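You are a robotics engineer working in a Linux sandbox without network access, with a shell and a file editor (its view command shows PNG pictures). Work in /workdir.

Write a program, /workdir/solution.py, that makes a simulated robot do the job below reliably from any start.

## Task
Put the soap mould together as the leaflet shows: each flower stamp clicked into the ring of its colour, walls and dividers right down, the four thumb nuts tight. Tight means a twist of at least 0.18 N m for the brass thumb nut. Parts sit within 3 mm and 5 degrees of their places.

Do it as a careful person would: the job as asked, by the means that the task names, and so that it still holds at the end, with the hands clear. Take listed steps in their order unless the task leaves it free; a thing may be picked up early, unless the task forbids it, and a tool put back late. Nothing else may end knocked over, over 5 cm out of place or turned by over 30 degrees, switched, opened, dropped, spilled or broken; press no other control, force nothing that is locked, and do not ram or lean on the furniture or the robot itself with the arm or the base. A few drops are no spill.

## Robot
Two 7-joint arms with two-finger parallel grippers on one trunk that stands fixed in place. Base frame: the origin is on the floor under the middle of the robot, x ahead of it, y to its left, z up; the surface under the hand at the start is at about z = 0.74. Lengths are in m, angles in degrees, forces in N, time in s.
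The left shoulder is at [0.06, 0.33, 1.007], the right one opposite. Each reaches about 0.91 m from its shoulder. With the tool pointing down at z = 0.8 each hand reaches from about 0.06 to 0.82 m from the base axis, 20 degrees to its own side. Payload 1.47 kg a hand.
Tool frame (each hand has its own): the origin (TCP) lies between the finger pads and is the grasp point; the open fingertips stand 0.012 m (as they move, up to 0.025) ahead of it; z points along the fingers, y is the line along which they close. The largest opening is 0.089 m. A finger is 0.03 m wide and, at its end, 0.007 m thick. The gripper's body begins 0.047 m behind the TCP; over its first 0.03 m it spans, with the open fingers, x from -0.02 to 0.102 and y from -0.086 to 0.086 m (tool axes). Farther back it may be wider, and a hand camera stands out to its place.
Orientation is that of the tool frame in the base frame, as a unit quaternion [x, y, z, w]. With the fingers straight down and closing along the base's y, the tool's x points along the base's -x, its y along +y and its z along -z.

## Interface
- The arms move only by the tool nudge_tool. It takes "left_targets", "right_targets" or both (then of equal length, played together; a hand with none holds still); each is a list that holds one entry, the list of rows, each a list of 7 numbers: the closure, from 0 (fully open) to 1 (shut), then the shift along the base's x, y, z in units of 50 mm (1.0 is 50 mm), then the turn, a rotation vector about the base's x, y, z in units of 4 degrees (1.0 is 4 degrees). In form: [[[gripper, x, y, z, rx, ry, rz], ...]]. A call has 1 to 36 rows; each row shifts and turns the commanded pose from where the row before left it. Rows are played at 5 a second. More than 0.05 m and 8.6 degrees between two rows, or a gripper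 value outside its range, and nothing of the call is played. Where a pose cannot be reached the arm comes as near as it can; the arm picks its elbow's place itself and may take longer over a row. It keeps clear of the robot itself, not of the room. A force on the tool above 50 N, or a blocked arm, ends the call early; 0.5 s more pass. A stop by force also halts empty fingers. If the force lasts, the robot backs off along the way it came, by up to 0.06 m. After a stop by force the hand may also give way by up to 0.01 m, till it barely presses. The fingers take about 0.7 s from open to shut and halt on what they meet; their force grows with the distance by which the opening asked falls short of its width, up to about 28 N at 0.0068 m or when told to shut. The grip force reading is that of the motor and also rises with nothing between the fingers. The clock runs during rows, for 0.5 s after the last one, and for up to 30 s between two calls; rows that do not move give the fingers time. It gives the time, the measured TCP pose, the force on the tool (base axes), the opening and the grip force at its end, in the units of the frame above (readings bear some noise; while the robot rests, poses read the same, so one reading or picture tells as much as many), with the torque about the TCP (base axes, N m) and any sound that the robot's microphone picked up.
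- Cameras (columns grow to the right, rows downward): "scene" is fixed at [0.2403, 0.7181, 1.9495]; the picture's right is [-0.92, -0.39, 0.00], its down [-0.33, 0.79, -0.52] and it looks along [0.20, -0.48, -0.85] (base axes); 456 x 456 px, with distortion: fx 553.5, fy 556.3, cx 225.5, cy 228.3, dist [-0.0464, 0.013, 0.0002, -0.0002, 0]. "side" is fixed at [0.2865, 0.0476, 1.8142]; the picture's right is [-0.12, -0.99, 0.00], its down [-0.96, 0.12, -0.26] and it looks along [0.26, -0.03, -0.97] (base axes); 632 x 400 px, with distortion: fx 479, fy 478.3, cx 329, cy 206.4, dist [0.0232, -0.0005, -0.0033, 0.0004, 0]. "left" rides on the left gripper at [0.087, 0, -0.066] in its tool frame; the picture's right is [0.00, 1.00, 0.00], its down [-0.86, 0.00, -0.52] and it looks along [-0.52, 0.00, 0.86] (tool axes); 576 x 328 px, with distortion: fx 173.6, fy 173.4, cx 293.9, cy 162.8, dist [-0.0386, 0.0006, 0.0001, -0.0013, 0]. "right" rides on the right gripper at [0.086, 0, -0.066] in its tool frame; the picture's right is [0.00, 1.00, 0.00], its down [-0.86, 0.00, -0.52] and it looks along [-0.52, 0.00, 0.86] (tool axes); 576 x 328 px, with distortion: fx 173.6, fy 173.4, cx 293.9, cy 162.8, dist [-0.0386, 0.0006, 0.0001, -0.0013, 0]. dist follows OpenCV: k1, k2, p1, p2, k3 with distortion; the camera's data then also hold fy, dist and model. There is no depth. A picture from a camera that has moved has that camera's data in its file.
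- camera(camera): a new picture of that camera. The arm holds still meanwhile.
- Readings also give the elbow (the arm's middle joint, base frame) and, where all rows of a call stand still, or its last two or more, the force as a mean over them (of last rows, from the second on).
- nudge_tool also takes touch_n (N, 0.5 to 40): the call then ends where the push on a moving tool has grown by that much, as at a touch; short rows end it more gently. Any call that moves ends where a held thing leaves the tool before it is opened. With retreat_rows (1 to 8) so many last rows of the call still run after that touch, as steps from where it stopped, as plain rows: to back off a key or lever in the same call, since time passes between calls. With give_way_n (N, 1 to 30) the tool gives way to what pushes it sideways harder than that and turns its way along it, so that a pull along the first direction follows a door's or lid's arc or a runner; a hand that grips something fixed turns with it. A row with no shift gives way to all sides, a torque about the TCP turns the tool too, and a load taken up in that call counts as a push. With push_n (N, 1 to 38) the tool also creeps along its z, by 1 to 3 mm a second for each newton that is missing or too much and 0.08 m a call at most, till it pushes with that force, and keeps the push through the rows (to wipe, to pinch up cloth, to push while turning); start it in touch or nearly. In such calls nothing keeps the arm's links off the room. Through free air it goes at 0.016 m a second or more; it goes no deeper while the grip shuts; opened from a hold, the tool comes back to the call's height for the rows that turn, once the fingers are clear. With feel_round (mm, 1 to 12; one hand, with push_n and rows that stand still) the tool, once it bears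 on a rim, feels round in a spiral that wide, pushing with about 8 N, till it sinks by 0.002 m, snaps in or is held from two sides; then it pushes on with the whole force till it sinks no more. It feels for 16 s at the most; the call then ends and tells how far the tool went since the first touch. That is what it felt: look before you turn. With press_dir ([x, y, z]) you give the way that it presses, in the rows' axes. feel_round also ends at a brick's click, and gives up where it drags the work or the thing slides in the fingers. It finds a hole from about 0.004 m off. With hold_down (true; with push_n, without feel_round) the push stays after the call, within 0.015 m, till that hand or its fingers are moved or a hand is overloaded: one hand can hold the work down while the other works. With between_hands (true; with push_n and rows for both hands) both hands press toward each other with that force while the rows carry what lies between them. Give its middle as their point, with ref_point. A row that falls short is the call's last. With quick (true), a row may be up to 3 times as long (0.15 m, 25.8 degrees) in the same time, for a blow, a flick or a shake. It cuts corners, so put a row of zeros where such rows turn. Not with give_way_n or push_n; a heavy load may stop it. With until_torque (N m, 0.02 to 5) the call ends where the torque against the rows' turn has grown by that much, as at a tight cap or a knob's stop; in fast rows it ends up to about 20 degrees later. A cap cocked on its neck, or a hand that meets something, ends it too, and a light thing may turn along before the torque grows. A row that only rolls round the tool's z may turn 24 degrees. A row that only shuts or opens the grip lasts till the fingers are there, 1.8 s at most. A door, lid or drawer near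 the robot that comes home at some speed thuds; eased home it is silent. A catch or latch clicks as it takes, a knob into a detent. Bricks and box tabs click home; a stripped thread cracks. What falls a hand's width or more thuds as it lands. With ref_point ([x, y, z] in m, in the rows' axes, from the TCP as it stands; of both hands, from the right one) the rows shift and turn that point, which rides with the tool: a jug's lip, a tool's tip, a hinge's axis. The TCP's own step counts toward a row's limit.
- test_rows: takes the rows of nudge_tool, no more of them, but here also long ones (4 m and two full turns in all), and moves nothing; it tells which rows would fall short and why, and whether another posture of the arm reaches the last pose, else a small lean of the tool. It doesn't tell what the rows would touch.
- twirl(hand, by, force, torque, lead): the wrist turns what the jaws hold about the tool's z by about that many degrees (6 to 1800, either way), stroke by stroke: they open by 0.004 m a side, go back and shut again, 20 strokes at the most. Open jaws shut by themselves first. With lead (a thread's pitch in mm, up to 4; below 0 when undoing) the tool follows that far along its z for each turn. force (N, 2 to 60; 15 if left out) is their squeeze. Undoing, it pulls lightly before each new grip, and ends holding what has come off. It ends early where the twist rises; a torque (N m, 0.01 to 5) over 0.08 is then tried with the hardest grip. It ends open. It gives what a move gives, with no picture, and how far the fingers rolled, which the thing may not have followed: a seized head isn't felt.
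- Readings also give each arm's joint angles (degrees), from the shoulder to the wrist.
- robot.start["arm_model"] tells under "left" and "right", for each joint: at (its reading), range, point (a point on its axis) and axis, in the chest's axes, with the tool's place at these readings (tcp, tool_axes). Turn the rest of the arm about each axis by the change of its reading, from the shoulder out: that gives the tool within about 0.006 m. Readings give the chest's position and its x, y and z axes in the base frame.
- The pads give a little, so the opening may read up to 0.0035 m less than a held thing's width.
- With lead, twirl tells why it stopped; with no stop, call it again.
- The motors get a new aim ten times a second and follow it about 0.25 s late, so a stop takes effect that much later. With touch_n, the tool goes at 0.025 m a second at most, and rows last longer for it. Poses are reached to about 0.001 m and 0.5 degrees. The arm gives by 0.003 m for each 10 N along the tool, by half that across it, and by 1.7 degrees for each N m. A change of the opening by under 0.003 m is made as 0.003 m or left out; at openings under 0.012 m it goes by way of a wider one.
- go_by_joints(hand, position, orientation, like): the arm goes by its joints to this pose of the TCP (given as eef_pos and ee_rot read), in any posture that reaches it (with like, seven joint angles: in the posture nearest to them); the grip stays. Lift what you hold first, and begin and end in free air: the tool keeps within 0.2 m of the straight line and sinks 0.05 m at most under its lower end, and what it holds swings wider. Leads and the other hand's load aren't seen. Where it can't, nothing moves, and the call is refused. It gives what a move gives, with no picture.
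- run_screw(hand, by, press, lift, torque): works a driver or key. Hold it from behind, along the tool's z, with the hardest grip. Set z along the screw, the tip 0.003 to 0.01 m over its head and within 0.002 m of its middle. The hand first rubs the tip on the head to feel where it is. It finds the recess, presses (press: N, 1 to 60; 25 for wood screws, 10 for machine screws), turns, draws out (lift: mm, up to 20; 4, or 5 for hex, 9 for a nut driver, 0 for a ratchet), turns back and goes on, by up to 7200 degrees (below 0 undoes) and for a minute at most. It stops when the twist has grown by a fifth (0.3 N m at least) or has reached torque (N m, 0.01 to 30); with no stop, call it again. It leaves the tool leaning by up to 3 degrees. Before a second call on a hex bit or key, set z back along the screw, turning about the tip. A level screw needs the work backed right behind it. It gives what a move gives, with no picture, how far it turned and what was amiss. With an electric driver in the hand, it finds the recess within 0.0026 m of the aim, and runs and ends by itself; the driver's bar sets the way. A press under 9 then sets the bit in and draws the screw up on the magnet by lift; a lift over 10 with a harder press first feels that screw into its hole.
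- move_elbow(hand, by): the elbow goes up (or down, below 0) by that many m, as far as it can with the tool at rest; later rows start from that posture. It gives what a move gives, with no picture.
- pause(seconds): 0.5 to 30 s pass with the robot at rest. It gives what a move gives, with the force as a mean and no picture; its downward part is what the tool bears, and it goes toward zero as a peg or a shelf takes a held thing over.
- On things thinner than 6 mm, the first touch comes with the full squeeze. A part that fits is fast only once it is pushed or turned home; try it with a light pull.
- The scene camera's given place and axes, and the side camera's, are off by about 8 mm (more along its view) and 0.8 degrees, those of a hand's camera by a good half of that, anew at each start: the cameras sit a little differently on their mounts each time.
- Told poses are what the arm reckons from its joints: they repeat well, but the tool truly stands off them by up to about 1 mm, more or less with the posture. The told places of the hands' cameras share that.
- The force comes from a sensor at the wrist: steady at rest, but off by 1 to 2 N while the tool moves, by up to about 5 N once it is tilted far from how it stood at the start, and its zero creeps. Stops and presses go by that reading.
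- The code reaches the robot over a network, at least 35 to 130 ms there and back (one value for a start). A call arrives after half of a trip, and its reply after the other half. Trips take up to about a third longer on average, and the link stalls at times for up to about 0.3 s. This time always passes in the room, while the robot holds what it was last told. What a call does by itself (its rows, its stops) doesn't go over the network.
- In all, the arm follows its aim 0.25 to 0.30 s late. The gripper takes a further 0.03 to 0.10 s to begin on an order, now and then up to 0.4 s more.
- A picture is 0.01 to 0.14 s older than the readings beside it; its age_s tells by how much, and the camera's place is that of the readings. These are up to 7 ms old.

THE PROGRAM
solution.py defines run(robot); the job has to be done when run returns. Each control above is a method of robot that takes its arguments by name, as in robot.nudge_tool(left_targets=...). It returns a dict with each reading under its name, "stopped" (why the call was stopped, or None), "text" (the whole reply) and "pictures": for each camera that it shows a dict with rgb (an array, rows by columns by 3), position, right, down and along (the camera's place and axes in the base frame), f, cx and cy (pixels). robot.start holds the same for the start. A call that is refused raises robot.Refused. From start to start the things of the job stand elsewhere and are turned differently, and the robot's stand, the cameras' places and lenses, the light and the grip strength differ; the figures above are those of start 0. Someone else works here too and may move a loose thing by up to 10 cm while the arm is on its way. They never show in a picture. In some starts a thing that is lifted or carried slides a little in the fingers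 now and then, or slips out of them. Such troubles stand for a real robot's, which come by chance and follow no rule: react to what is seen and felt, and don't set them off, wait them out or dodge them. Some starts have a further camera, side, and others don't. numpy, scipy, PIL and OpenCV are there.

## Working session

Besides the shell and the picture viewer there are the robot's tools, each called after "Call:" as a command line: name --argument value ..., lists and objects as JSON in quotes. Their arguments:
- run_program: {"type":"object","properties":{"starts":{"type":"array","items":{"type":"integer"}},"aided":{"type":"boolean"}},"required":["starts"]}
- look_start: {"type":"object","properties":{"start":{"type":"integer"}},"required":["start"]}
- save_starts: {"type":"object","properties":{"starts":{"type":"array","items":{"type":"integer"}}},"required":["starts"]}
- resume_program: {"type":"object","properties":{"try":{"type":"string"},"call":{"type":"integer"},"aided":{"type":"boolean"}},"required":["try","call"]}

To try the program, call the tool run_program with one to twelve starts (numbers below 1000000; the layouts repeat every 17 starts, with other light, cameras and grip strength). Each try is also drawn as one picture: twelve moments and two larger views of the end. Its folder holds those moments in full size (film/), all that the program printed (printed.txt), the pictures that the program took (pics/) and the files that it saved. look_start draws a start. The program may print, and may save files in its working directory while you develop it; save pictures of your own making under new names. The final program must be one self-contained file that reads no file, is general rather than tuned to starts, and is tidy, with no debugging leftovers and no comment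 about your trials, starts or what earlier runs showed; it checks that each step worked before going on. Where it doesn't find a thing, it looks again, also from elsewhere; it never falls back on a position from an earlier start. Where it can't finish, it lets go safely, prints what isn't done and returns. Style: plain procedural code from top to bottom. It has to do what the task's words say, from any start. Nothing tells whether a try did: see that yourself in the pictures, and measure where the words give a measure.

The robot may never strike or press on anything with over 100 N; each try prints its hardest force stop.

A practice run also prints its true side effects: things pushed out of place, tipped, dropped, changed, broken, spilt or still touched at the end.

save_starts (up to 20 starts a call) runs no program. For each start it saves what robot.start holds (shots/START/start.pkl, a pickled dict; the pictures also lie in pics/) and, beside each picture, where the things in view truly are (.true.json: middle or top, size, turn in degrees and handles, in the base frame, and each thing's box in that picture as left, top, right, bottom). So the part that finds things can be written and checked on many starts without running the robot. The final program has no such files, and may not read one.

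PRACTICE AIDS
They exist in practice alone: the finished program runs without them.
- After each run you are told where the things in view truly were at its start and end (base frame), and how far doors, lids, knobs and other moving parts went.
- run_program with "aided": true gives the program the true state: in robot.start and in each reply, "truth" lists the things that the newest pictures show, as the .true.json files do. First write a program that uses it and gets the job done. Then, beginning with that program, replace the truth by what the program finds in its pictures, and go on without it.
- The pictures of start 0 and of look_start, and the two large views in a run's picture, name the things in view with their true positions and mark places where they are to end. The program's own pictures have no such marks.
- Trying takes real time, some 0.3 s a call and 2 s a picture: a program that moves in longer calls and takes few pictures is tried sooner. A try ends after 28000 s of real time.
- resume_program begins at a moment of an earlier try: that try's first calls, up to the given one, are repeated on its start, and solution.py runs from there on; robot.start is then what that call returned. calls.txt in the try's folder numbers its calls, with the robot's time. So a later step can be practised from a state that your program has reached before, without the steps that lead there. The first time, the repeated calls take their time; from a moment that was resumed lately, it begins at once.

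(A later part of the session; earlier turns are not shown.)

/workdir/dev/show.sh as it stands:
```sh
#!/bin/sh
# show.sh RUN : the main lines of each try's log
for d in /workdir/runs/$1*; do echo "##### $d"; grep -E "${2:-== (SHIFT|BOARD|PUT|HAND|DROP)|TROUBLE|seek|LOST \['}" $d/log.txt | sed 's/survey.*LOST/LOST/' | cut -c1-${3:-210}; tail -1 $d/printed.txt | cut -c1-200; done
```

Call:
run_program --starts '[85010,231,228,235,236,227,234,221,222,226,225,232]'

```text
start 85010: the program ran to its end; ended at 2195 s after 955 calls; force stops 0; side effects: none; picture: runs/032_start85010/film.png
truly, at the start (base frame, m): soap mould board middle [0.636, 0.097, 0.783], turned -114.0 degrees; long side wall middle [0.413, 0.462, 0.762], turned -92.0 degrees; blue end wall middle [0.634, -0.09, 0.762], turned 0.0 degrees; wooden clamp bar middle [0.665, -0.268, 0.746], turned 95.0 degrees; long side wall middle [0.479, 0.416, 0.762], turned -93.0 degrees; blue end wall middle [0.657, -0.169, 0.762], turned 19.0 degrees; wooden clamp bar middle [0.712, -0.4, 0.746], turned 74.0 degrees; long divider with two notches middle [0.54, 0.392, 0.77], turned -83.0 degrees; cross divider with one notch middle [0.597, 0.399, 0.77], turned -83.0 degrees; cross divider with one notch middle [0.655, 0.407, 0.77], turned -83.0 degrees; orange flower stamp middle [0.408, -0.103, 0.747], turned -177.0 degrees; orange flower stamp middle [0.517, -0.268, 0.747], turned -124.0 degrees; purple flower stamp middle [0.417, -0.168, 0.747], turned -93.0 degrees; purple flower stamp middle [0.487, -0.1, 0.747], turned -91.0 degrees; green flower stamp middle [0.374, -0.234, 0.747], turned 14.0 degrees; green flower stamp middle [0.517, -0.173, 0.747], turned 55.0 degrees
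truly, at the end (base frame, m): soap mould board middle [0.534, 0.098, 0.783], turned -112.0 degrees; long side wall middle [0.453, 0.131, 0.782], turned -112.0 degrees; blue end wall middle [0.566, 0.179, 0.782], turned 159.0 degrees; wooden clamp bar middle [0.496, 0.003, 0.811], turned -112.0 degrees; long side wall middle [0.616, 0.066, 0.782], turned 68.0 degrees; blue end wall middle [0.502, 0.018, 0.782], turned -22.0 degrees; wooden clamp bar middle [0.572, 0.194, 0.811], turned 68.0 degrees; long divider with two notches middle [0.535, 0.098, 0.782], turned -112.0 degrees; cross divider with one notch middle [0.545, 0.124, 0.783], turned 158.0 degrees; cross divider with one notch middle [0.524, 0.073, 0.783], turned -22.0 degrees; orange flower stamp middle [0.592, 0.134, 0.767], turned 176.0 degrees; orange flower stamp middle [0.517, 0.164, 0.767], turned -86.0 degrees; purple flower stamp middle [0.497, 0.113, 0.767], turned -92.0 degrees; purple flower stamp middle [0.571, 0.083, 0.767], turned -99.0 degrees; green flower stamp middle [0.477, 0.062, 0.767], turned 7.0 degrees; green flower stamp middle [0.551, 0.032, 0.767], turned 48.0 degrees
The mould is assembled.

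start 231: the program ran to its end; ended at 1786 s after 777 calls; force stops 0; side effects: none; picture: runs/032_start231/film.png
truly, at the start (base frame, m): soap mould board middle [0.636, 0.097, 0.783], turned -114.0 degrees; long side wall middle [0.413, 0.462, 0.762], turned -92.0 degrees; blue end wall middle [0.634, -0.09, 0.762], turned 0.0 degrees; wooden clamp bar middle [0.665, -0.268, 0.746], turned 95.0 degrees; long side wall middle [0.479, 0.416, 0.762], turned -93.0 degrees; blue end wall middle [0.657, -0.169, 0.762], turned 19.0 degrees; wooden clamp bar middle [0.712, -0.4, 0.746], turned 74.0 degrees; long divider with two notches middle [0.54, 0.392, 0.77], turned -83.0 degrees; cross divider with one notch middle [0.597, 0.399, 0.77], turned -83.0 degrees; cross divider with one notch middle [0.655, 0.407, 0.77], turned -83.0 degrees; orange flower stamp middle [0.408, -0.103, 0.747], turned -177.0 degrees; orange flower stamp middle [0.517, -0.268, 0.747], turned -124.0 degrees; purple flower stamp middle [0.417, -0.168, 0.747], turned -93.0 degrees; purple flower stamp middle [0.487, -0.1, 0.747], turned -91.0 degrees; green flower stamp middle [0.374, -0.234, 0.747], turned 14.0 degrees; green flower stamp middle [0.517, -0.173, 0.747], turned 55.0 degrees
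truly, at the end (base frame, m): soap mould board middle [0.535, 0.098, 0.783], turned -112.0 degrees; long side wall middle [0.454, 0.131, 0.782], turned -112.0 degrees; blue end wall middle [0.569, 0.178, 0.782], turned 158.0 degrees; wooden clamp bar middle [0.495, 0.003, 0.811], turned -112.0 degrees; long side wall middle [0.617, 0.064, 0.782], turned 68.0 degrees; blue end wall middle [0.502, 0.018, 0.782], turned -22.0 degrees; wooden clamp bar middle [0.575, 0.193, 0.811], turned 68.0 degrees; long divider with two notches middle [0.536, 0.098, 0.782], turned -113.0 degrees; cross divider with one notch middle [0.525, 0.072, 0.783], turned -22.0 degrees; cross divider with one notch middle [0.547, 0.123, 0.783], turned -22.0 degrees; orange flower stamp middle [0.593, 0.133, 0.767], turned -169.0 degrees; orange flower stamp middle [0.519, 0.164, 0.767], turned -86.0 degrees; purple flower stamp middle [0.498, 0.113, 0.767], turned -85.0 degrees; purple flower stamp middle [0.572, 0.083, 0.767], turned -84.0 degrees; green flower stamp middle [0.477, 0.062, 0.767], turned 22.0 degrees; green flower stamp middle [0.551, 0.032, 0.767], turned 47.0 degrees
The mould is assembled.

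start 228: the program ran to its end; ended at 1956 s after 905 calls; force stops 0; side effects: none; picture: runs/032_start228/film.png
truly, at the start (base frame, m): soap mould board middle [0.709, 0.049, 0.783], turned -94.0 degrees; long side wall middle [0.495, 0.4, 0.762], turned -98.0 degrees; blue end wall middle [0.73, -0.133, 0.762], turned 7.0 degrees; wooden clamp bar middle [0.699, -0.272, 0.746], turned -78.0 degrees; long side wall middle [0.556, 0.31, 0.762], turned -87.0 degrees; blue end wall middle [0.807, -0.2, 0.762], turned 6.0 degrees; wooden clamp bar middle [0.715, -0.424, 0.746], turned -74.0 degrees; long divider with two notches middle [0.661, 0.297, 0.77], turned -83.0 degrees; cross divider with one notch middle [0.719, 0.304, 0.77], turned -83.0 degrees; cross divider with one notch middle [0.776, 0.31, 0.77], turned -83.0 degrees; orange flower stamp middle [0.515, -0.033, 0.747], turned -120.0 degrees; orange flower stamp middle [0.525, -0.345, 0.747], turned 53.0 degrees; purple flower stamp middle [0.516, -0.099, 0.747], turned -83.0 degrees; purple flower stamp middle [0.597, -0.131, 0.747], turned -132.0 degrees; green flower stamp middle [0.484, -0.215, 0.747], turned -113.0 degrees; green flower stamp middle [0.557, -0.201, 0.747], turned -77.0 degrees
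truly, at the end (base frame, m): soap mould board middle [0.559, 0.04, 0.783], turned -94.0 degrees; long side wall middle [0.472, 0.046, 0.782], turned -94.0 degrees; blue end wall middle [0.554, -0.046, 0.782], turned -4.0 degrees; wooden clamp bar middle [0.567, 0.142, 0.811], turned 86.0 degrees; long side wall middle [0.647, 0.034, 0.782], turned 86.0 degrees; blue end wall middle [0.566, 0.127, 0.782], turned 176.0 degrees; wooden clamp bar middle [0.552, -0.063, 0.811], turned -94.0 degrees; long divider with two notches middle [0.56, 0.04, 0.782], turned -94.0 degrees; cross divider with one notch middle [0.558, 0.013, 0.783], turned -4.0 degrees; cross divider with one notch middle [0.562, 0.068, 0.783], turned 176.0 degrees; orange flower stamp middle [0.604, 0.092, 0.767], turned -125.0 degrees; orange flower stamp middle [0.524, 0.098, 0.767], turned 45.0 degrees; purple flower stamp middle [0.599, 0.037, 0.767], turned -84.0 degrees; purple flower stamp middle [0.52, 0.043, 0.767], turned -152.0 degrees; green flower stamp middle [0.515, -0.012, 0.767], turned -117.0 degrees; green flower stamp middle [0.595, -0.018, 0.767], turned -36.0 degrees
The mould is assembled.

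start 235: the program ran to its end; ended at 1896 s after 840 calls; force stops 0; side effects: none; picture: runs/032_start235/film.png
truly, at the start (base frame, m): soap mould board middle [0.709, -0.039, 0.783], turned -87.0 degrees; long side wall middle [0.465, 0.2, 0.762], turned -95.0 degrees; blue end wall middle [0.741, -0.267, 0.762], turned -7.0 degrees; wooden clamp bar middle [0.766, -0.404, 0.746], turned -89.0 degrees; long side wall middle [0.537, 0.241, 0.762], turned -96.0 degrees; blue end wall middle [0.743, -0.21, 0.762], turned 5.0 degrees; wooden clamp bar middle [0.749, -0.55, 0.746], turned 108.0 degrees; long divider with two notches middle [0.646, 0.274, 0.77], turned -84.0 degrees; cross divider with one notch middle [0.704, 0.28, 0.77], turned -84.0 degrees; cross divider with one notch middle [0.762, 0.286, 0.77], turned -84.0 degrees; orange flower stamp middle [0.496, -0.125, 0.747], turned -87.0 degrees; orange flower stamp middle [0.616, -0.301, 0.747], turned -82.0 degrees; purple flower stamp middle [0.458, -0.349, 0.747], turned -106.0 degrees; purple flower stamp middle [0.488, -0.247, 0.747], turned -119.0 degrees; green flower stamp middle [0.518, -0.402, 0.747], turned -126.0 degrees; green flower stamp middle [0.579, -0.23, 0.747], turned -98.0 degrees
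truly, at the end (base frame, m): soap mould board middle [0.539, -0.067, 0.783], turned -86.0 degrees; long side wall middle [0.452, -0.073, 0.782], turned -86.0 degrees; blue end wall middle [0.545, -0.154, 0.782], turned 4.0 degrees; wooden clamp bar middle [0.546, -0.169, 0.811], turned -86.0 degrees; long side wall middle [0.627, -0.061, 0.782], turned 94.0 degrees; blue end wall middle [0.534, 0.02, 0.782], turned -176.0 degrees; wooden clamp bar middle [0.532, 0.036, 0.811], turned 93.0 degrees; long divider with two notches middle [0.54, -0.067, 0.782], turned -86.0 degrees; cross divider with one notch middle [0.542, -0.095, 0.783], turned -176.0 degrees; cross divider with one notch middle [0.538, -0.039, 0.783], turned -176.0 degrees; orange flower stamp middle [0.496, -0.015, 0.767], turned -82.0 degrees; orange flower stamp middle [0.576, -0.009, 0.767], turned -77.0 degrees; purple flower stamp middle [0.499, -0.07, 0.767], turned -102.0 degrees; purple flower stamp middle [0.579, -0.064, 0.767], turned -115.0 degrees; green flower stamp middle [0.503, -0.124, 0.767], turned -122.0 degrees; green flower stamp middle [0.583, -0.119, 0.767], turned -95.0 degrees
The mould is assembled.

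start 236: the program ran to its end; ended at 1724 s after 753 calls; force stops 0; side effects: none; picture: runs/032_start236/film.png
truly, at the start (base frame, m): soap mould board middle [0.6, 0.02, 0.783], turned 78.0 degrees; long side wall middle [0.378, 0.29, 0.762], turned 100.0 degrees; blue end wall middle [0.63, -0.173, 0.762], turned 4.0 degrees; wooden clamp bar middle [0.691, -0.312, 0.746], turned -87.0 degrees; long side wall middle [0.461, 0.316, 0.762], turned -80.0 degrees; blue end wall middle [0.667, -0.227, 0.762], turned 14.0 degrees; wooden clamp bar middle [0.688, -0.466, 0.746], turned -93.0 degrees; long divider with two notches middle [0.523, 0.354, 0.77], turned -74.0 degrees; cross divider with one notch middle [0.579, 0.37, 0.77], turned -74.0 degrees; cross divider with one notch middle [0.635, 0.385, 0.77], turned -74.0 degrees; orange flower stamp middle [0.406, -0.119, 0.747], turned 135.0 degrees; orange flower stamp middle [0.545, -0.31, 0.747], turned -92.0 degrees; purple flower stamp middle [0.41, -0.206, 0.747], turned 53.0 degrees; purple flower stamp middle [0.474, -0.186, 0.747], turned -75.0 degrees; green flower stamp middle [0.45, -0.312, 0.747], turned -79.0 degrees; green flower stamp middle [0.537, -0.234, 0.747], turned 116.0 degrees
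truly, at the end (base frame, m): soap mould board middle [0.571, 0.012, 0.783], turned 78.0 degrees; long side wall middle [0.657, -0.006, 0.782], turned 78.0 degrees; blue end wall middle [0.553, -0.073, 0.782], turned -12.0 degrees; wooden clamp bar middle [0.592, 0.113, 0.811], turned 78.0 degrees; long side wall middle [0.485, 0.03, 0.782], turned -102.0 degrees; blue end wall middle [0.59, 0.098, 0.782], turned 168.0 degrees; wooden clamp bar middle [0.55, -0.089, 0.811], turned -102.0 degrees; long divider with two notches middle [0.572, 0.012, 0.782], turned -102.0 degrees; cross divider with one notch middle [0.566, -0.015, 0.783], turned -12.0 degrees; cross divider with one notch middle [0.578, 0.039, 0.783], turned -12.0 degrees; orange flower stamp middle [0.52, -0.033, 0.767], turned 139.0 degrees; orange flower stamp middle [0.599, -0.05, 0.767], turned -85.0 degrees; purple flower stamp middle [0.532, 0.02, 0.767], turned 57.0 degrees; purple flower stamp middle [0.61, 0.004, 0.767], turned -71.0 degrees; green flower stamp middle [0.543, 0.074, 0.767], turned -76.0 degrees; green flower stamp middle [0.622, 0.057, 0.767], turned 74.0 degrees
The mould is assembled.

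start 227: the program ran to its end; ended at 1945 s after 864 calls; force stops 0; side effects: none; picture: runs/032_start227/film.png
truly, at the start (base frame, m): soap mould board middle [0.704, 0.015, 0.783], turned -88.0 degrees; long side wall middle [0.45, 0.308, 0.762], turned -71.0 degrees; blue end wall middle [0.723, -0.168, 0.762], turned 9.0 degrees; wooden clamp bar middle [0.784, -0.283, 0.746], turned 99.0 degrees; long side wall middle [0.53, 0.317, 0.762], turned -84.0 degrees; blue end wall middle [0.699, -0.216, 0.762], turned 3.0 degrees; wooden clamp bar middle [0.81, -0.38, 0.746], turned -95.0 degrees; long divider with two notches middle [0.631, 0.281, 0.77], turned -100.0 degrees; cross divider with one notch middle [0.688, 0.27, 0.77], turned -100.0 degrees; cross divider with one notch middle [0.745, 0.26, 0.77], turned -100.0 degrees; orange flower stamp middle [0.498, -0.057, 0.747], turned -120.0 degrees; orange flower stamp middle [0.599, -0.363, 0.747], turned 31.0 degrees; purple flower stamp middle [0.499, -0.208, 0.747], turned -73.0 degrees; purple flower stamp middle [0.561, -0.185, 0.747], turned -49.0 degrees; green flower stamp middle [0.522, -0.377, 0.747], turned -94.0 degrees; green flower stamp middle [0.557, -0.285, 0.747], turned -75.0 degrees
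truly, at the end (base frame, m): soap mould board middle [0.597, 0.024, 0.783], turned -88.0 degrees; long side wall middle [0.509, 0.021, 0.782], turned -89.0 degrees; blue end wall middle [0.595, 0.111, 0.782], turned -178.0 degrees; wooden clamp bar middle [0.6, -0.079, 0.811], turned -89.0 degrees; long side wall middle [0.684, 0.027, 0.782], turned 92.0 degrees; blue end wall middle [0.598, -0.063, 0.782], turned 2.0 degrees; wooden clamp bar middle [0.594, 0.127, 0.811], turned 91.0 degrees; long divider with two notches middle [0.597, 0.024, 0.782], turned -89.0 degrees; cross divider with one notch middle [0.597, 0.051, 0.783], turned 2.0 degrees; cross divider with one notch middle [0.598, -0.004, 0.783], turned 2.0 degrees; orange flower stamp middle [0.635, 0.08, 0.767], turned -119.0 degrees; orange flower stamp middle [0.555, 0.078, 0.767], turned 33.0 degrees; purple flower stamp middle [0.557, 0.023, 0.767], turned -87.0 degrees; purple flower stamp middle [0.637, 0.025, 0.767], turned -48.0 degrees; green flower stamp middle [0.558, -0.032, 0.767], turned -93.0 degrees; green flower stamp middle [0.638, -0.03, 0.767], turned -74.0 degrees
The mould is assembled.

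start 234: the program ran to its end; ended at 1681 s after 747 calls; force stops 0; side effects: none; picture: runs/032_start234/film.png
truly, at the start (base frame, m): soap mould board middle [0.615, 0.012, 0.783], turned 3.0 degrees; long side wall middle [0.393, 0.302, 0.762], turned -86.0 degrees; blue end wall middle [0.662, -0.178, 0.762], turned -18.0 degrees; wooden clamp bar middle [0.75, -0.506, 0.746], turned -73.0 degrees; long side wall middle [0.49, 0.257, 0.762], turned -71.0 degrees; blue end wall middle [0.671, -0.246, 0.762], turned -3.0 degrees; wooden clamp bar middle [0.764, -0.36, 0.746], turned -78.0 degrees; long divider with two notches middle [0.623, 0.244, 0.77], turned -53.0 degrees; cross divider with one notch middle [0.669, 0.279, 0.77], turned -53.0 degrees; cross divider with one notch middle [0.716, 0.313, 0.77], turned -53.0 degrees; orange flower stamp middle [0.541, -0.277, 0.747], turned 52.0 degrees; orange flower stamp middle [0.614, -0.316, 0.747], turned -21.0 degrees; purple flower stamp middle [0.512, -0.373, 0.747], turned -20.0 degrees; purple flower stamp middle [0.541, -0.178, 0.747], turned 143.0 degrees; green flower stamp middle [0.448, -0.365, 0.747], turned -106.0 degrees; green flower stamp middle [0.432, -0.275, 0.747], turned -89.0 degrees
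truly, at the end (base frame, m): soap mould board middle [0.574, -0.027, 0.783], turned 4.0 degrees; long side wall middle [0.569, 0.061, 0.782], turned -176.0 degrees; blue end wall middle [0.488, -0.032, 0.782], turned -86.0 degrees; wooden clamp bar middle [0.472, -0.033, 0.811], turned -176.0 degrees; long side wall middle [0.58, -0.114, 0.782], turned 4.0 degrees; blue end wall middle [0.662, -0.022, 0.782], turned 94.0 degrees; wooden clamp bar middle [0.677, -0.021, 0.811], turned 4.0 degrees; long divider with two notches middle [0.575, -0.027, 0.782], turned 4.0 degrees; cross divider with one notch middle [0.547, -0.029, 0.783], turned -86.0 degrees; cross divider with one notch middle [0.603, -0.026, 0.783], turned -86.0 degrees; orange flower stamp middle [0.517, 0.01, 0.767], turned 56.0 degrees; orange flower stamp middle [0.522, -0.07, 0.767], turned -32.0 degrees; purple flower stamp middle [0.577, -0.067, 0.767], turned -16.0 degrees; purple flower stamp middle [0.572, 0.013, 0.767], turned 72.0 degrees; green flower stamp middle [0.631, -0.064, 0.767], turned -68.0 degrees; green flower stamp middle [0.626, 0.016, 0.767], turned -85.0 degrees
The mould is assembled.

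start 221: the program ran to its end; ended at 2060 s after 900 calls; force stops 0; side effects: none; picture: runs/032_start221/film.png
truly, at the start (base frame, m): soap mould board middle [0.649, 0.034, 0.783], turned -1.0 degrees; long side wall middle [0.445, 0.236, 0.762], turned -87.0 degrees; blue end wall middle [0.702, -0.185, 0.762], turned 5.0 degrees; wooden clamp bar middle [0.755, -0.262, 0.746], turned -82.0 degrees; long side wall middle [0.553, 0.318, 0.762], turned -78.0 degrees; blue end wall middle [0.73, -0.14, 0.762], turned 9.0 degrees; wooden clamp bar middle [0.705, -0.359, 0.746], turned -83.0 degrees; long divider with two notches middle [0.662, 0.31, 0.77], turned -81.0 degrees; cross divider with one notch middle [0.72, 0.319, 0.77], turned -81.0 degrees; cross divider with one notch middle [0.777, 0.328, 0.77], turned -81.0 degrees; orange flower stamp middle [0.461, -0.087, 0.747], turned 115.0 degrees; orange flower stamp middle [0.615, -0.238, 0.747], turned -93.0 degrees; purple flower stamp middle [0.458, -0.215, 0.747], turned -57.0 degrees; purple flower stamp middle [0.604, -0.141, 0.747], turned -11.0 degrees; green flower stamp middle [0.451, -0.303, 0.747], turned -80.0 degrees; green flower stamp middle [0.537, -0.216, 0.747], turned -100.0 degrees
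truly, at the end (base frame, m): soap mould board middle [0.559, 0.016, 0.783], turned -1.0 degrees; long side wall middle [0.558, -0.072, 0.782], turned -1.0 degrees; blue end wall middle [0.472, 0.016, 0.782], turned -90.0 degrees; wooden clamp bar middle [0.661, 0.015, 0.811], turned -1.0 degrees; long side wall middle [0.559, 0.104, 0.782], turned 179.0 degrees; blue end wall middle [0.646, 0.015, 0.782], turned 90.0 degrees; wooden clamp bar middle [0.456, 0.017, 0.811], turned 180.0 degrees; long divider with two notches middle [0.559, 0.016, 0.782], turned 0.0 degrees; cross divider with one notch middle [0.531, 0.017, 0.783], turned 90.0 degrees; cross divider with one notch middle [0.587, 0.016, 0.783], turned -90.0 degrees; orange flower stamp middle [0.504, 0.056, 0.767], turned 159.0 degrees; orange flower stamp middle [0.503, -0.024, 0.767], turned -18.0 degrees; purple flower stamp middle [0.558, -0.024, 0.767], turned -57.0 degrees; purple flower stamp middle [0.559, 0.056, 0.767], turned 49.0 degrees; green flower stamp middle [0.613, -0.025, 0.767], turned -80.0 degrees; green flower stamp middle [0.614, 0.055, 0.767], turned -103.0 degrees
The mould is assembled.

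start 222: the program ran to its end; ended at 2021 s after 900 calls; force stops 0; side effects: none; picture: runs/032_start222/film.png
truly, at the start (base frame, m): soap mould board middle [0.588, 0.071, 0.783], turned -83.0 degrees; long side wall middle [0.349, 0.343, 0.762], turned -99.0 degrees; blue end wall middle [0.586, -0.117, 0.762], turned 16.0 degrees; wooden clamp bar middle [0.638, -0.323, 0.746], turned -81.0 degrees; long side wall middle [0.435, 0.364, 0.762], turned -73.0 degrees; blue end wall middle [0.588, -0.228, 0.762], turned 26.0 degrees; wooden clamp bar middle [0.716, -0.429, 0.746], turned 95.0 degrees; long divider with two notches middle [0.571, 0.346, 0.77], turned -107.0 degrees; cross divider with one notch middle [0.626, 0.329, 0.77], turned -107.0 degrees; cross divider with one notch middle [0.682, 0.312, 0.77], turned -107.0 degrees; orange flower stamp middle [0.377, -0.105, 0.747], turned -85.0 degrees; orange flower stamp middle [0.464, -0.266, 0.747], turned -76.0 degrees; purple flower stamp middle [0.375, -0.193, 0.747], turned -100.0 degrees; purple flower stamp middle [0.459, -0.112, 0.747], turned -39.0 degrees; green flower stamp middle [0.377, -0.35, 0.747], turned 103.0 degrees; green flower stamp middle [0.444, -0.178, 0.747], turned -117.0 degrees
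truly, at the end (base frame, m): soap mould board middle [0.568, 0.053, 0.783], turned -82.0 degrees; long side wall middle [0.481, 0.041, 0.782], turned -83.0 degrees; blue end wall middle [0.557, 0.139, 0.782], turned -173.0 degrees; wooden clamp bar middle [0.582, -0.05, 0.811], turned -83.0 degrees; long side wall middle [0.655, 0.064, 0.782], turned 98.0 degrees; blue end wall middle [0.58, -0.034, 0.782], turned 7.0 degrees; wooden clamp bar middle [0.554, 0.155, 0.811], turned 98.0 degrees; long divider with two notches middle [0.569, 0.053, 0.782], turned -82.0 degrees; cross divider with one notch middle [0.565, 0.08, 0.783], turned 7.0 degrees; cross divider with one notch middle [0.573, 0.026, 0.783], turned 7.0 degrees; orange flower stamp middle [0.6, 0.112, 0.767], turned -77.0 degrees; orange flower stamp middle [0.521, 0.102, 0.767], turned -114.0 degrees; purple flower stamp middle [0.528, 0.047, 0.767], turned -92.0 degrees; purple flower stamp middle [0.608, 0.058, 0.767], turned 7.0 degrees; green flower stamp middle [0.535, -0.007, 0.767], turned 65.0 degrees; green flower stamp middle [0.615, 0.003, 0.767], turned -108.0 degrees
The mould is assembled.

start 226: the program ran to its end; ended at 2438 s after 1117 calls; force stops 0; side effects: none; picture: runs/032_start226/film.png
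truly, at the start (base frame, m): soap mould board middle [0.695, 0.2, 0.783], turned -91.0 degrees; long side wall middle [0.429, 0.435, 0.762], turned -81.0 degrees; blue end wall middle [0.72, 0.009, 0.762], turned -7.0 degrees; wooden clamp bar middle [0.855, -0.117, 0.746], turned -89.0 degrees; long side wall middle [0.482, 0.526, 0.762], turned -88.0 degrees; blue end wall middle [0.705, -0.042, 0.762], turned 6.0 degrees; wooden clamp bar middle [0.668, -0.321, 0.746], turned -84.0 degrees; long divider with two notches middle [0.605, 0.437, 0.77], turned -63.0 degrees; cross divider with one notch middle [0.656, 0.463, 0.77], turned -63.0 degrees; cross divider with one notch middle [0.708, 0.489, 0.77], turned -63.0 degrees; orange flower stamp middle [0.469, 0.014, 0.747], turned -73.0 degrees; orange flower stamp middle [0.667, -0.127, 0.747], turned -114.0 degrees; purple flower stamp middle [0.493, -0.059, 0.747], turned -112.0 degrees; purple flower stamp middle [0.521, 0.07, 0.747], turned -157.0 degrees; green flower stamp middle [0.475, -0.216, 0.747], turned -30.0 degrees; green flower stamp middle [0.593, -0.016, 0.747], turned -83.0 degrees
truly, at the end (base frame, m): soap mould board middle [0.588, 0.038, 0.783], turned -89.0 degrees; long side wall middle [0.676, 0.039, 0.782], turned 91.0 degrees; blue end wall middle [0.588, 0.125, 0.782], turned -180.0 degrees; wooden clamp bar middle [0.587, 0.141, 0.811], turned 90.0 degrees; long side wall middle [0.501, 0.037, 0.782], turned -89.0 degrees; blue end wall middle [0.59, -0.049, 0.782], turned 1.0 degrees; wooden clamp bar middle [0.59, -0.065, 0.811], turned -89.0 degrees; long divider with two notches middle [0.589, 0.038, 0.782], turned -90.0 degrees; cross divider with one notch middle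 [0.589, 0.01, 0.783], turned 0.0 degrees; cross divider with one notch middle [0.589, 0.065, 0.783], turned 1.0 degrees; orange flower stamp middle [0.628, 0.093, 0.767], turned 14.0 degrees; orange flower stamp middle [0.548, 0.092, 0.767], turned -113.0 degrees; purple flower stamp middle [0.628, 0.038, 0.767], turned -109.0 degrees; purple flower stamp middle [0.548, 0.037, 0.767], turned -156.0 degrees; green flower stamp middle [0.549, -0.018, 0.767], turned -13.0 degrees; green flower stamp middle [0.629, -0.017, 0.767], turned -82.0 degrees
The mould is assembled.

start 225: the program ran to its end; ended at 1849 s after 783 calls; force stops 0; side effects: none; picture: runs/032_start225/film.png
truly, at the start (base frame, m): soap mould board middle [0.541, 0.115, 0.783], turned -82.0 degrees; long side wall middle [0.317, 0.367, 0.762], turned -84.0 degrees; blue end wall middle [0.582, -0.064, 0.762], turned 6.0 degrees; wooden clamp bar middle [0.565, -0.195, 0.746], turned -94.0 degrees; long side wall middle [0.386, 0.415, 0.762], turned 101.0 degrees; blue end wall middle [0.539, -0.124, 0.762], turned 0.0 degrees; wooden clamp bar middle [0.595, -0.306, 0.746], turned 79.0 degrees; long divider with two notches middle [0.5, 0.415, 0.77], turned -82.0 degrees; cross divider with one notch middle [0.558, 0.423, 0.77], turned -82.0 degrees; cross divider with one notch middle [0.615, 0.431, 0.77], turned -82.0 degrees; orange flower stamp middle [0.356, -0.068, 0.747], turned 82.0 degrees; orange flower stamp middle [0.409, -0.186, 0.747], turned -90.0 degrees; purple flower stamp middle [0.33, -0.138, 0.747], turned -87.0 degrees; purple flower stamp middle [0.366, 0.01, 0.747], turned 162.0 degrees; green flower stamp middle [0.411, -0.243,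 0.747], turned -21.0 degrees; green flower stamp middle [0.396, -0.121, 0.747], turned -96.0 degrees
truly, at the end (base frame, m): soap mould board middle [0.521, 0.096, 0.783], turned -82.0 degrees; long side wall middle [0.434, 0.083, 0.782], turned -82.0 degrees; blue end wall middle [0.508, 0.182, 0.782], turned -171.0 degrees; wooden clamp bar middle [0.536, -0.006, 0.811], turned -81.0 degrees; long side wall middle [0.608, 0.109, 0.782], turned 99.0 degrees; blue end wall middle [0.534, 0.01, 0.782], turned 9.0 degrees; wooden clamp bar middle [0.506, 0.197, 0.811], turned 98.0 degrees; long divider with two notches middle [0.522, 0.096, 0.782], turned -81.0 degrees; cross divider with one notch middle [0.517, 0.123, 0.783], turned 9.0 degrees; cross divider with one notch middle [0.526, 0.068, 0.783], turned 9.0 degrees; orange flower stamp middle [0.552, 0.156, 0.767], turned 65.0 degrees; orange flower stamp middle [0.473, 0.144, 0.767], turned -96.0 degrees; purple flower stamp middle [0.481, 0.09, 0.767], turned -94.0 degrees; purple flower stamp middle [0.56, 0.102, 0.767], turned 155.0 degrees; green flower stamp middle [0.489, 0.036, 0.767], turned -6.0 degrees; green flower stamp middle [0.569, 0.047, 0.767], turned -103.0 degrees
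The mould is assembled.

start 232: the program ran to its end; ended at 1678 s after 734 calls; force stops 0; side effects: none; picture: runs/032_start232/film.png
truly, at the start (base frame, m): soap mould board middle [0.555, -0.018, 0.783], turned 90.0 degrees; long side wall middle [0.398, 0.283, 0.762], turned -78.0 degrees; blue end wall middle [0.58, -0.202, 0.762], turned -175.0 degrees; wooden clamp bar middle [0.746, -0.373, 0.746], turned 99.0 degrees; long side wall middle [0.514, 0.288, 0.762], turned -100.0 degrees; blue end wall middle [0.666, -0.279, 0.762], turned 0.0 degrees; wooden clamp bar middle [0.6, -0.519, 0.746], turned -116.0 degrees; long divider with two notches middle [0.604, 0.238, 0.77], turned -78.0 degrees; cross divider with one notch middle [0.66, 0.25, 0.77], turned -78.0 degrees; cross divider with one notch middle [0.717, 0.262, 0.77], turned -78.0 degrees; orange flower stamp middle [0.325, -0.237, 0.747], turned 71.0 degrees; orange flower stamp middle [0.38, -0.39, 0.747], turned -98.0 degrees; purple flower stamp middle [0.367, -0.332, 0.747], turned -82.0 degrees; purple flower stamp middle [0.414, -0.208, 0.747], turned 163.0 degrees; green flower stamp middle [0.32, -0.393, 0.747], turned 120.0 degrees; green flower stamp middle [0.472, -0.278, 0.747], turned -105.0 degrees
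truly, at the end (base frame, m): soap mould board middle [0.555, -0.018, 0.783], turned 90.0 degrees; long side wall middle [0.468, -0.018, 0.782], turned -90.0 degrees; blue end wall middle [0.555, 0.069, 0.782], turned 180.0 degrees; wooden clamp bar middle [0.556, 0.085, 0.811], turned 90.0 degrees; long side wall middle [0.644, -0.018, 0.782], turned 90.0 degrees; blue end wall middle [0.557, -0.105, 0.782], turned 0.0 degrees; wooden clamp bar middle [0.556, -0.121, 0.811], turned -90.0 degrees; long divider with two notches middle [0.556, -0.018, 0.782], turned -90.0 degrees; cross divider with one notch middle [0.556, -0.046, 0.783], turned 0.0 degrees; cross divider with one notch middle [0.556, 0.01, 0.783], turned 0.0 degrees; orange flower stamp middle [0.515, -0.073, 0.767], turned 72.0 degrees; orange flower stamp middle [0.595, -0.073, 0.767], turned -52.0 degrees; purple flower stamp middle [0.515, -0.018, 0.767], turned -81.0 degrees; purple flower stamp middle [0.595, -0.018, 0.767], turned 165.0 degrees; green flower stamp middle [0.515, 0.037, 0.767], turned 120.0 degrees; green flower stamp middle [0.595, 0.037, 0.767], turned -105.0 degrees
The mould is assembled.
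```

```bash
cd /workdir; dev/show.sh 032 "== (PUT|HAND|POSTURE)|TROUBLE|seek|LOST \['" 190; cat runs/032_start85010/printed.txt | head -20
```

```text
##### /workdir/runs/032_start221
#339 t529 TROUBLE the left (stopped in row 13 (left hand): the held thing left the tool ['advance', 'fit_part', 'insert', 'travel', 'move']
#367 t589    seek True side wall whi @[541 283 763] [-95   0   0] 0.96/1262 cpu25
#572 t903 TROUBLE the left (stopped in row 16 (left hand): the held thing left the tool ['advance', 'fit_part', 'insert', 'travel', 'move']
#599 t961    seek True cross divider yel @[547 253 742] [101   0 -90] 0.96/471 cpu7
#644 t1045 == HAND OVER
#787 t1414 TROUBLE the right (stopped in row 6 (right hand): the held thing left the tool ['advance', 'fit_part', 'insert', 'travel', 'move']
#816 t1480    seek True nut yel @[ 456 -367  748] [-113    0    0] 0.89/259 cpu3
The mould is assembled.
##### /workdir/runs/032_start222
#91 t192 TROUBLE the stamp is not where it was ['assemble', 'do_next', 'advance', 'fit_part', 'take']
#119 t254    seek True stamp pur @[397  22 745] [172   0   0] 0.80/188 cpu4
#653 t966 TROUBLE the right (stopped in row 5 (right hand): the held thing left the tool ['advance', 'fit_part', 'insert', 'travel', 'move']
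#681 t1034    seek True bar pal @[ 716 -426  746] [-176    0    0] 0.98/997 cpu5
#803 t1672 TROUBLE the right (stopped in row 21 (right hand): the held thing left the tool ['advance', 'fit_part', 'insert', 'travel', 'move']
#832 t1737    seek True nut yel @[ 654 -121  748] [ -34    0 -180] 0.90/252 cpu5
#870 t1819    seek True nut yel @[ 662 -146  748] [-147    0    0] 0.90/261 cpu5
The mould is assembled.
##### /workdir/runs/032_start225
#173 t305 TROUBLE the left (stopped in row 28 (left hand): the held thing left the tool ['advance', 'fit_part', 'insert', 'travel', 'move']
#201 t368    seek True stamp ora @[553 156 767] [-46   0   0] 0.98/223 cpu5
#241 t433 TROUBLE the stamp is not where it was ['assemble', 'do_next', 'advance', 'fit_part', 'take']
#269 t499    seek True stamp gre @[ 327 -211  746] [-128    0    0] 0.92/197 cpu5
The mould is assembled.
##### /workdir/runs/032_start226
#186 t338 == POSTURE left -146.2
#206 t379 TROUBLE the board did not follow the hands ['assemble', 'do_next', 'bring_board', 'shift_board']
#471 t783 TROUBLE the left (stopped in row 5 (left hand): the held thing left the tool ['advance', 'fit_part', 'insert', 'travel', 'move']
#499 t842    seek True side wall whi @[433 427 762] [-81   0   0] 0.69/1130 cpu25
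#564 t974 TROUBLE the side wall has slid too far in the fingers ['advance', 'fit_part', 'insert', 'line_up', 'measure_load']
#566 t981 == PUT BACK left
#867 t1426 TROUBLE the right (stopped in row 19 (right hand): the held thing left the tool ['advance', 'fit_part', 'insert', 'travel', 'move']
#871 t1436 == POSTURE right -123.5
#896 t1495    seek True bar pal @[ 580 -146  745] [3 0 0] 0.99/1069 cpu4
The mould is assembled.
##### /workdir/runs/032_start227
The mould is assembled.
##### /workdir/runs/032_start228
#553 t828 TROUBLE the right (stopped in row 5 (right hand): the held thing left the tool ['advance', 'fit_part', 'insert', 'travel', 'move']
#581 t896    seek True end wall blu @[ 705 -200  762] [4 0 0] 0.94/1027 cpu3
The mould is assembled.
##### /workdir/runs/032_start231
#724 t1568 == POSTURE left -146.8
The mould is assembled.
##### /workdir/runs/032_start232
#297 t441 TROUBLE the left (stopped in row 4 (left hand): the held thing left the tool ['advance', 'fit_part', 'insert', 'travel', 'move']
#301 t453 == POSTURE right 110.6
#325 t509    seek True side wall whi @[515 286 763] [-101    0    0] 0.97/1093 cpu23
The mould is assembled.
##### /workdir/runs/032_start234
#201 t318 TROUBLE the stamp is not where it was ['assemble', 'do_next', 'advance', 'fit_part', 'take']
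#227 t374    seek True stamp gre @[ 462 -445  746] [12  0  0] 0.97/197 cpu4
The mould is assembled.
##### /workdir/runs/032_start235
#593 t888 TROUBLE the cross divider has slid too far in the fingers ['advance', 'fit_part', 'insert', 'line_up', 'measure_load']
#595 t895 == PUT BACK left
#629 t977    seek True cross divider yel @[760 294 771] [-84   0   8] 0.95/652 cpu4
The mould is assembled.
##### /workdir/runs/032_start236
#174 t298 TROUBLE the stamp is not where it was ['assemble', 'do_next', 'advance', 'fit_part', 'take']
#202 t362    seek True stamp ora @[ 494 -275  745] [-138    0    0] 1.00/189 cpu4
The mould is assembled.
##### /workdir/runs/032_start85010
#140 t267 TROUBLE the right (stopped in row 22 (right hand): the held thing left the tool ['advance', 'fit_part', 'insert', 'travel', 'move']
#168 t328    seek True stamp pur @[495  90 766] [0 0 0] 0.99/215 cpu4
#516 t796 TROUBLE the left (stopped in row 6 (left hand): the held thing left the tool ['advance', 'fit_part', 'insert', 'travel', 'move']
#543 t857    seek True cross divider yel @[597 403 771] [97  0  8] 0.90/648 cpu5
#552 t882 TROUBLE the left (stopped in row 5 (left hand): the held thing left the tool ['advance', 'fit_part', 'insert', 'travel', 'move']
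#579 t940    seek True cross divider yel @[594 402 771] [97  0 -4] 0.92/624 cpu5
#772 t1407 TROUBLE the right (stopped in row 8 (right hand): the held thing left the tool ['advance', 'fit_part', 'insert', 'travel', 'move']
#801 t1471    seek True nut yel @[ 458 -223  748] [158   0   0] 0.94/250 cpu4
#808 t1489 TROUBLE the right (stopped in row 11 (right hand): the held thing left the tool ['advance', 'fit_part', 'insert', 'travel', 'move']
#836 t1554    seek True nut yel @[ 453 -136  748] [-116    0    0] 0.93/260 cpu5
#953 t2191 == POSTURE left -106.3
The mould is assembled.
The mould is assembled.
```

```bash
cd /workdir; seg(){ awk -v a=$2 -v b=$3 '{n=substr($1,2)+0} n>=a&&n<=b' runs/$1/log.txt | cut -c1-230; echo; }; seg 032_start225 201 232; seg 032_start226 176 240; seg 032_start226 460 600; seg 032_start235 575 640
```

```text
#201 t368 == ROUND [554. 157.]
#201 t368    measure stamp [-0.1 -0.1 -1.  -0. ] 0.33/242
#201 t368    seek True stamp ora @[553 156 767] [-46   0   0] 0.98/223 cpu5
#201 t368 == FIT stamp ora @[553 156 767] [-46   0   0] -> (553.1 156.4 759.8 y-51.3) left c0.8 g(0.0 0.0 26.5 y-30.0) tilt0 o58
#206 t385    measure stamp [ 0.2  0.3 -0.2 -0. ] 0.95/41
#208 t389    measure stamp [-0.1  0.1  0.1  0. ] 0.92/87
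#211 t393    mould [ 0.2 -0.3  0.7  0. ] 0.88
#211 t393    load [ 0.7 -0.2 -0.9 -0.  -0.2  0. ] 0.81/37
#211 t393    mould [-0.  0. -0. -0.] 0.88 | stamp [-0.1  0.1  0.2 -0.  -0.1 -0. ] 0.81/36
#223 t405    bear 10 floor780.9 end (553.7 156.2 787.4 y-81.2) side3.9 n8 796.2:-0 792.3:0 787.6:2 787.4:6 787.4:6 787.3:9 787.3:10 787.4:3

#182 t331    bear 4 floor756.5 end (499.7 -279.2 766.1 y104.9) side1.2 n13 774.0:0 771.8:0 770.7:0 768.3:0 767.5:0 766.3:0 766.0:4 765.9:6 766.1:1
#185 t334    measure stamp [ 0.6  0.8 -0.   0. ] 0.98/41
#185 t334 == BOARD (695.9 200.7 760.0 y88.8) -> (595.9 40.7 760.0 y88.8)
#186 t338 == POSTURE left -146.2
#190 t347    mould [-0.2  0.   0.5 -0.1] 0.91
#194 t356    mould [ 0.2  0.1 -0.5  0.1] 0.90
#206 t379    mould [ 2.3 -3.   0.5  1.5] 0.40
#206 t379 TROUBLE the board did not follow the hands ['assemble', 'do_next', 'bring_board', 'shift_board']
#221 t417    mould [ 0.1 -0.  -0.4 -0. ] 0.91
#221 t417    mould [-0. -0.  0. -0.] 0.91
#221 t417    mould [ 0.3 -0.1 -0.9 -0.1] 0.29
#235 t447 == ROUND [ 500. -279.]
#235 t447    measure stamp [ 0.2  1.4 -0.5 -0. ] 0.76/182
#235 t447 == BOARD (598.2 55.2 760.0 y90.5) -> (588.2 35.2 760.0 y90.5)
#240 t462    mould [-0.3 -0.   0.1 -0. ] 0.95

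#460 t762    ! nudge_tool (630.2 -17.5 798.0 y-89.2) o0.0 heard: snap
#461 t763    bear 43 floor791.6 end (630.7 -18.4 798.1 y-89.2) side1.0 n8 805.5:0 801.6:0 799.1:3 799.0:8 798.9:13 798.9:16 798.0:19 798.1:1
#463 t765    mould [ 0.3  0.6 -0.3  0. ] 0.82 | stamp [-0.7 -0.3 -1.   0.  -0.  -0. ] 0.97/38
#463 t765 == FIT side wall whi @[430 435 761] [-81   0   0] -> (500.8 36.0 759.1 y-88.9) left c0.0 g(0.0 0.0 47.0 y-0.0) tilt0 o42
#467 t777    measure side wall [0.2 0.1 0.8 0. ] 1.00/167 0.83/170
#469 t780    measure side wall [-0.2 -0.1  0.2  0. ] 0.99/312 0.80/330
#471 t783    ! nudge_tool (429.4 434.3 859.9 y-81.2) o0.0 stopped in row 5 (left hand): the held thing left the tool; the commanded pose is now the measured one
#471 t783 TROUBLE the left (stopped in row 5 (left hand): the held thing left the tool ['advance', 'fit_part', 'insert', 'travel', 'move']
#471 t783    NOT HELD o0.0
#471 t783    NOT HELD o0.0
#471 t783    NOT HELD o0.0
#486 t815    mould [ 0.  -0.   0.8 -0. ] 0.83
#486 t815    mould [-0. -0. -0.  0.] 0.83
#486 t815    mould [-0.7 -1.3 -2.   0.6] 0.29
#499 t842 == ROUND [430. 434.]
#499 t842    measure side wall [ 1.2 -0.3 -0.2  0.4] 0.24/1191 0.22/1216
#499 t842    seek True side wall whi @[433 427 762] [-81   0   0] 0.69/1130 cpu25
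#499 t842 == FIT side wall whi @[483 527 762] [-88   0   0] -> (501.6 35.6 759.9 y-89.0) left c0.0 g(0.0 0.0 47.0 y-0.0) tilt0 o42
#503 t878    measure side wall [ 0.3 -0.5 -0.1 -0. ] 1.00/165 0.84/173
#505 t881    measure side wall [-0.1 -0.3  0.   0. ] 0.99/312 0.80/338
#512 t896    mould [ 0.2 -0.1  0.1 -0.1] 0.79
#512 t896    load [ 0.9  0.2 -0.8  0.3 -0.2  0. ] 0.84/280
#512 t896    mould [-0.  -0.1 -0.1  0. ] 0.79 | side wall [ 0.1  0.1 -0.5  0.1  0.1  0. ] 0.92/278
#539 t921    bear 10 floor801.6 end (501.4 35.2 806.8 y-88.9) side1.8 n23 819.1:0 815.5:0 811.8:0 808.0:0 806.7:6 806.7:8 806.7:9 806.7:11 806.8:0
#543 t924    mould [-0.1 -0.   0.4  0. ] 0.76 | side wall [ 0.5  0.1  0.  -0.  -0.1  0.2] 0.98/380
#543 t924 == FIT side wall whi @[433 427 762] [-81   0   0] -> (676.8 38.7 760.3 y91.0) left c0.0 g(0.0 0.0 47.0 y-0.0) tilt0 o42
#547 t934    measure side wall [-1.  -0.4 -0.1 -0. ] 0.72/163 0.68/174
#549 t938    measure side wall [  -0.1   -0.1    0.3 -180. ] 0.72/312 0.72/328
#549 t938 == FIT side wall whi @[433 428 763] [99  0  0] -> (676.8 38.7 760.3 y91.0) left c0.0 g(0.0 0.0 47.0 y-0.0) tilt0 o42
#552 t946    measure side wall [  -0.8    0.1   -0.1 -180. ] 0.72/162 0.72/171
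#552 t946 == FIT side wall whi @[433 427 762] [-81   0   0] -> (676.8 38.7 760.3 y91.0) left c0.0 g(0.0 0.0 47.0 y-0.0) tilt0 o42
#555 t954    measure side wall [ 0.7  0.3 -0.1 -0. ] 0.66/170 0.66/181
#557 t958    measure side wall [ 0.1 -0.1  0.1  0. ] 0.69/319 0.67/338
#564 t974    mould [ 0.2  0.5 -0.1  0.1] 0.86
#564 t974    load [10.4  0.4 -1.6 -0.2 -0.  -0.1] 0.96/345
#564 t974    mould [ 0.  0. -0.  0.] 0.87 | side wall [ 0.1  0.  -0.   0.   0.   0. ] 0.96/345
#564 t974 TROUBLE the side wall has slid too far in the fingers ['advance', 'fit_part', 'insert', 'line_up', 'measure_load']
#566 t981 == PUT BACK left
#581 t1001    bear 4 floor775.5 end (435.5 417.5 786.3 y-80.8) side1.1 n12 794.5:-0 793.0:0 791.4:0 789.8:0 788.4:0 786.8:0 786.2:1 786.3:5 786.3:0
#596 t1033    mould [-0.  -0.  -0.2 -0. ] 0.86
#596 t1033    mould [-0. -0.  0. -0.] 0.86
#596 t1033    mould [-0.1  0.5 -0.1  0.2] 0.29

#577 t858    bear 10 floor803.5 end (516.1 -96.5 808.5 y3.4) side2.2 n18 820.1:0 816.0:0 812.6:0 808.9:2 808.6:4 808.5:9 808.5:10 808.5:12 808.5:2
#581 t861    mould [-0.4 -0.1 -0.4 -0. ] 0.85 | cross divider [ 0.7 -0.7 -0.3  0.  -0.5 -0.1] 0.89/192
#581 t861 == FIT cross divider yel @[761 295 771] [96  0 -1] -> (537.7 -39.7 760.2 y-176.7) left c3.9 g(-27.0 0.0 50.0 y-0.0) tilt0 o27
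#585 t872    measure cross divider [-2.4  0.4  0.1  0.3] 0.96/144
#587 t875    measure cross divider [-0.1 -0.   0.2 -0. ] 0.86/248
#593 t888    mould [-0.6 -1.1 -0.  -0. ] 0.87
#593 t888    load [7.7 1.1 0.7 0.  0.4 0.3] 0.80/177
#593 t888    mould [ 0. -0.  0.  0.] 0.88 | cross divider [-0.6  0.   0.  -0.  -0.   0. ] 0.78/175
#593 t888 TROUBLE the cross divider has slid too far in the fingers ['advance', 'fit_part', 'insert', 'line_up', 'measure_load']
#595 t895 == PUT BACK left
#601 t906    bear 4 floor789.7 end (763.8 273.8 812.6 y95.8) side1.8 n5 813.3:1 813.2:2 813.2:3 813.1:6 812.6:0
#615 t941    mould [-0.  -0.1  0.4  0. ] 0.83
#615 t941    mould [-0.  -0.1  0.6  0. ] 0.83
#629 t977 == ROUND [762. 293.]
#629 t977    measure cross divider [ 1.6 -1.4 -3.7 -0.1] 0.39/545 0.44/550 0.53/570 0.53/570 0.42/555
#629 t977    seek True cross divider yel @[760 294 771] [-84   0   8] 0.95/652 cpu4
#629 t977 == FIT cross divider yel @[760 294 771] [-84   0   8] -> (538.1 -38.9 760.6 y-176.6) left c4.8 g(-27.0 0.0 50.0 y-0.0) tilt0 o27
#634 t996    measure cross divider [ 0.1  0.7  0.  -0. ] 1.00/155
#636 t999    measure cross divider [-0.1 -0.   0.1 -0. ] 0.98/299
```

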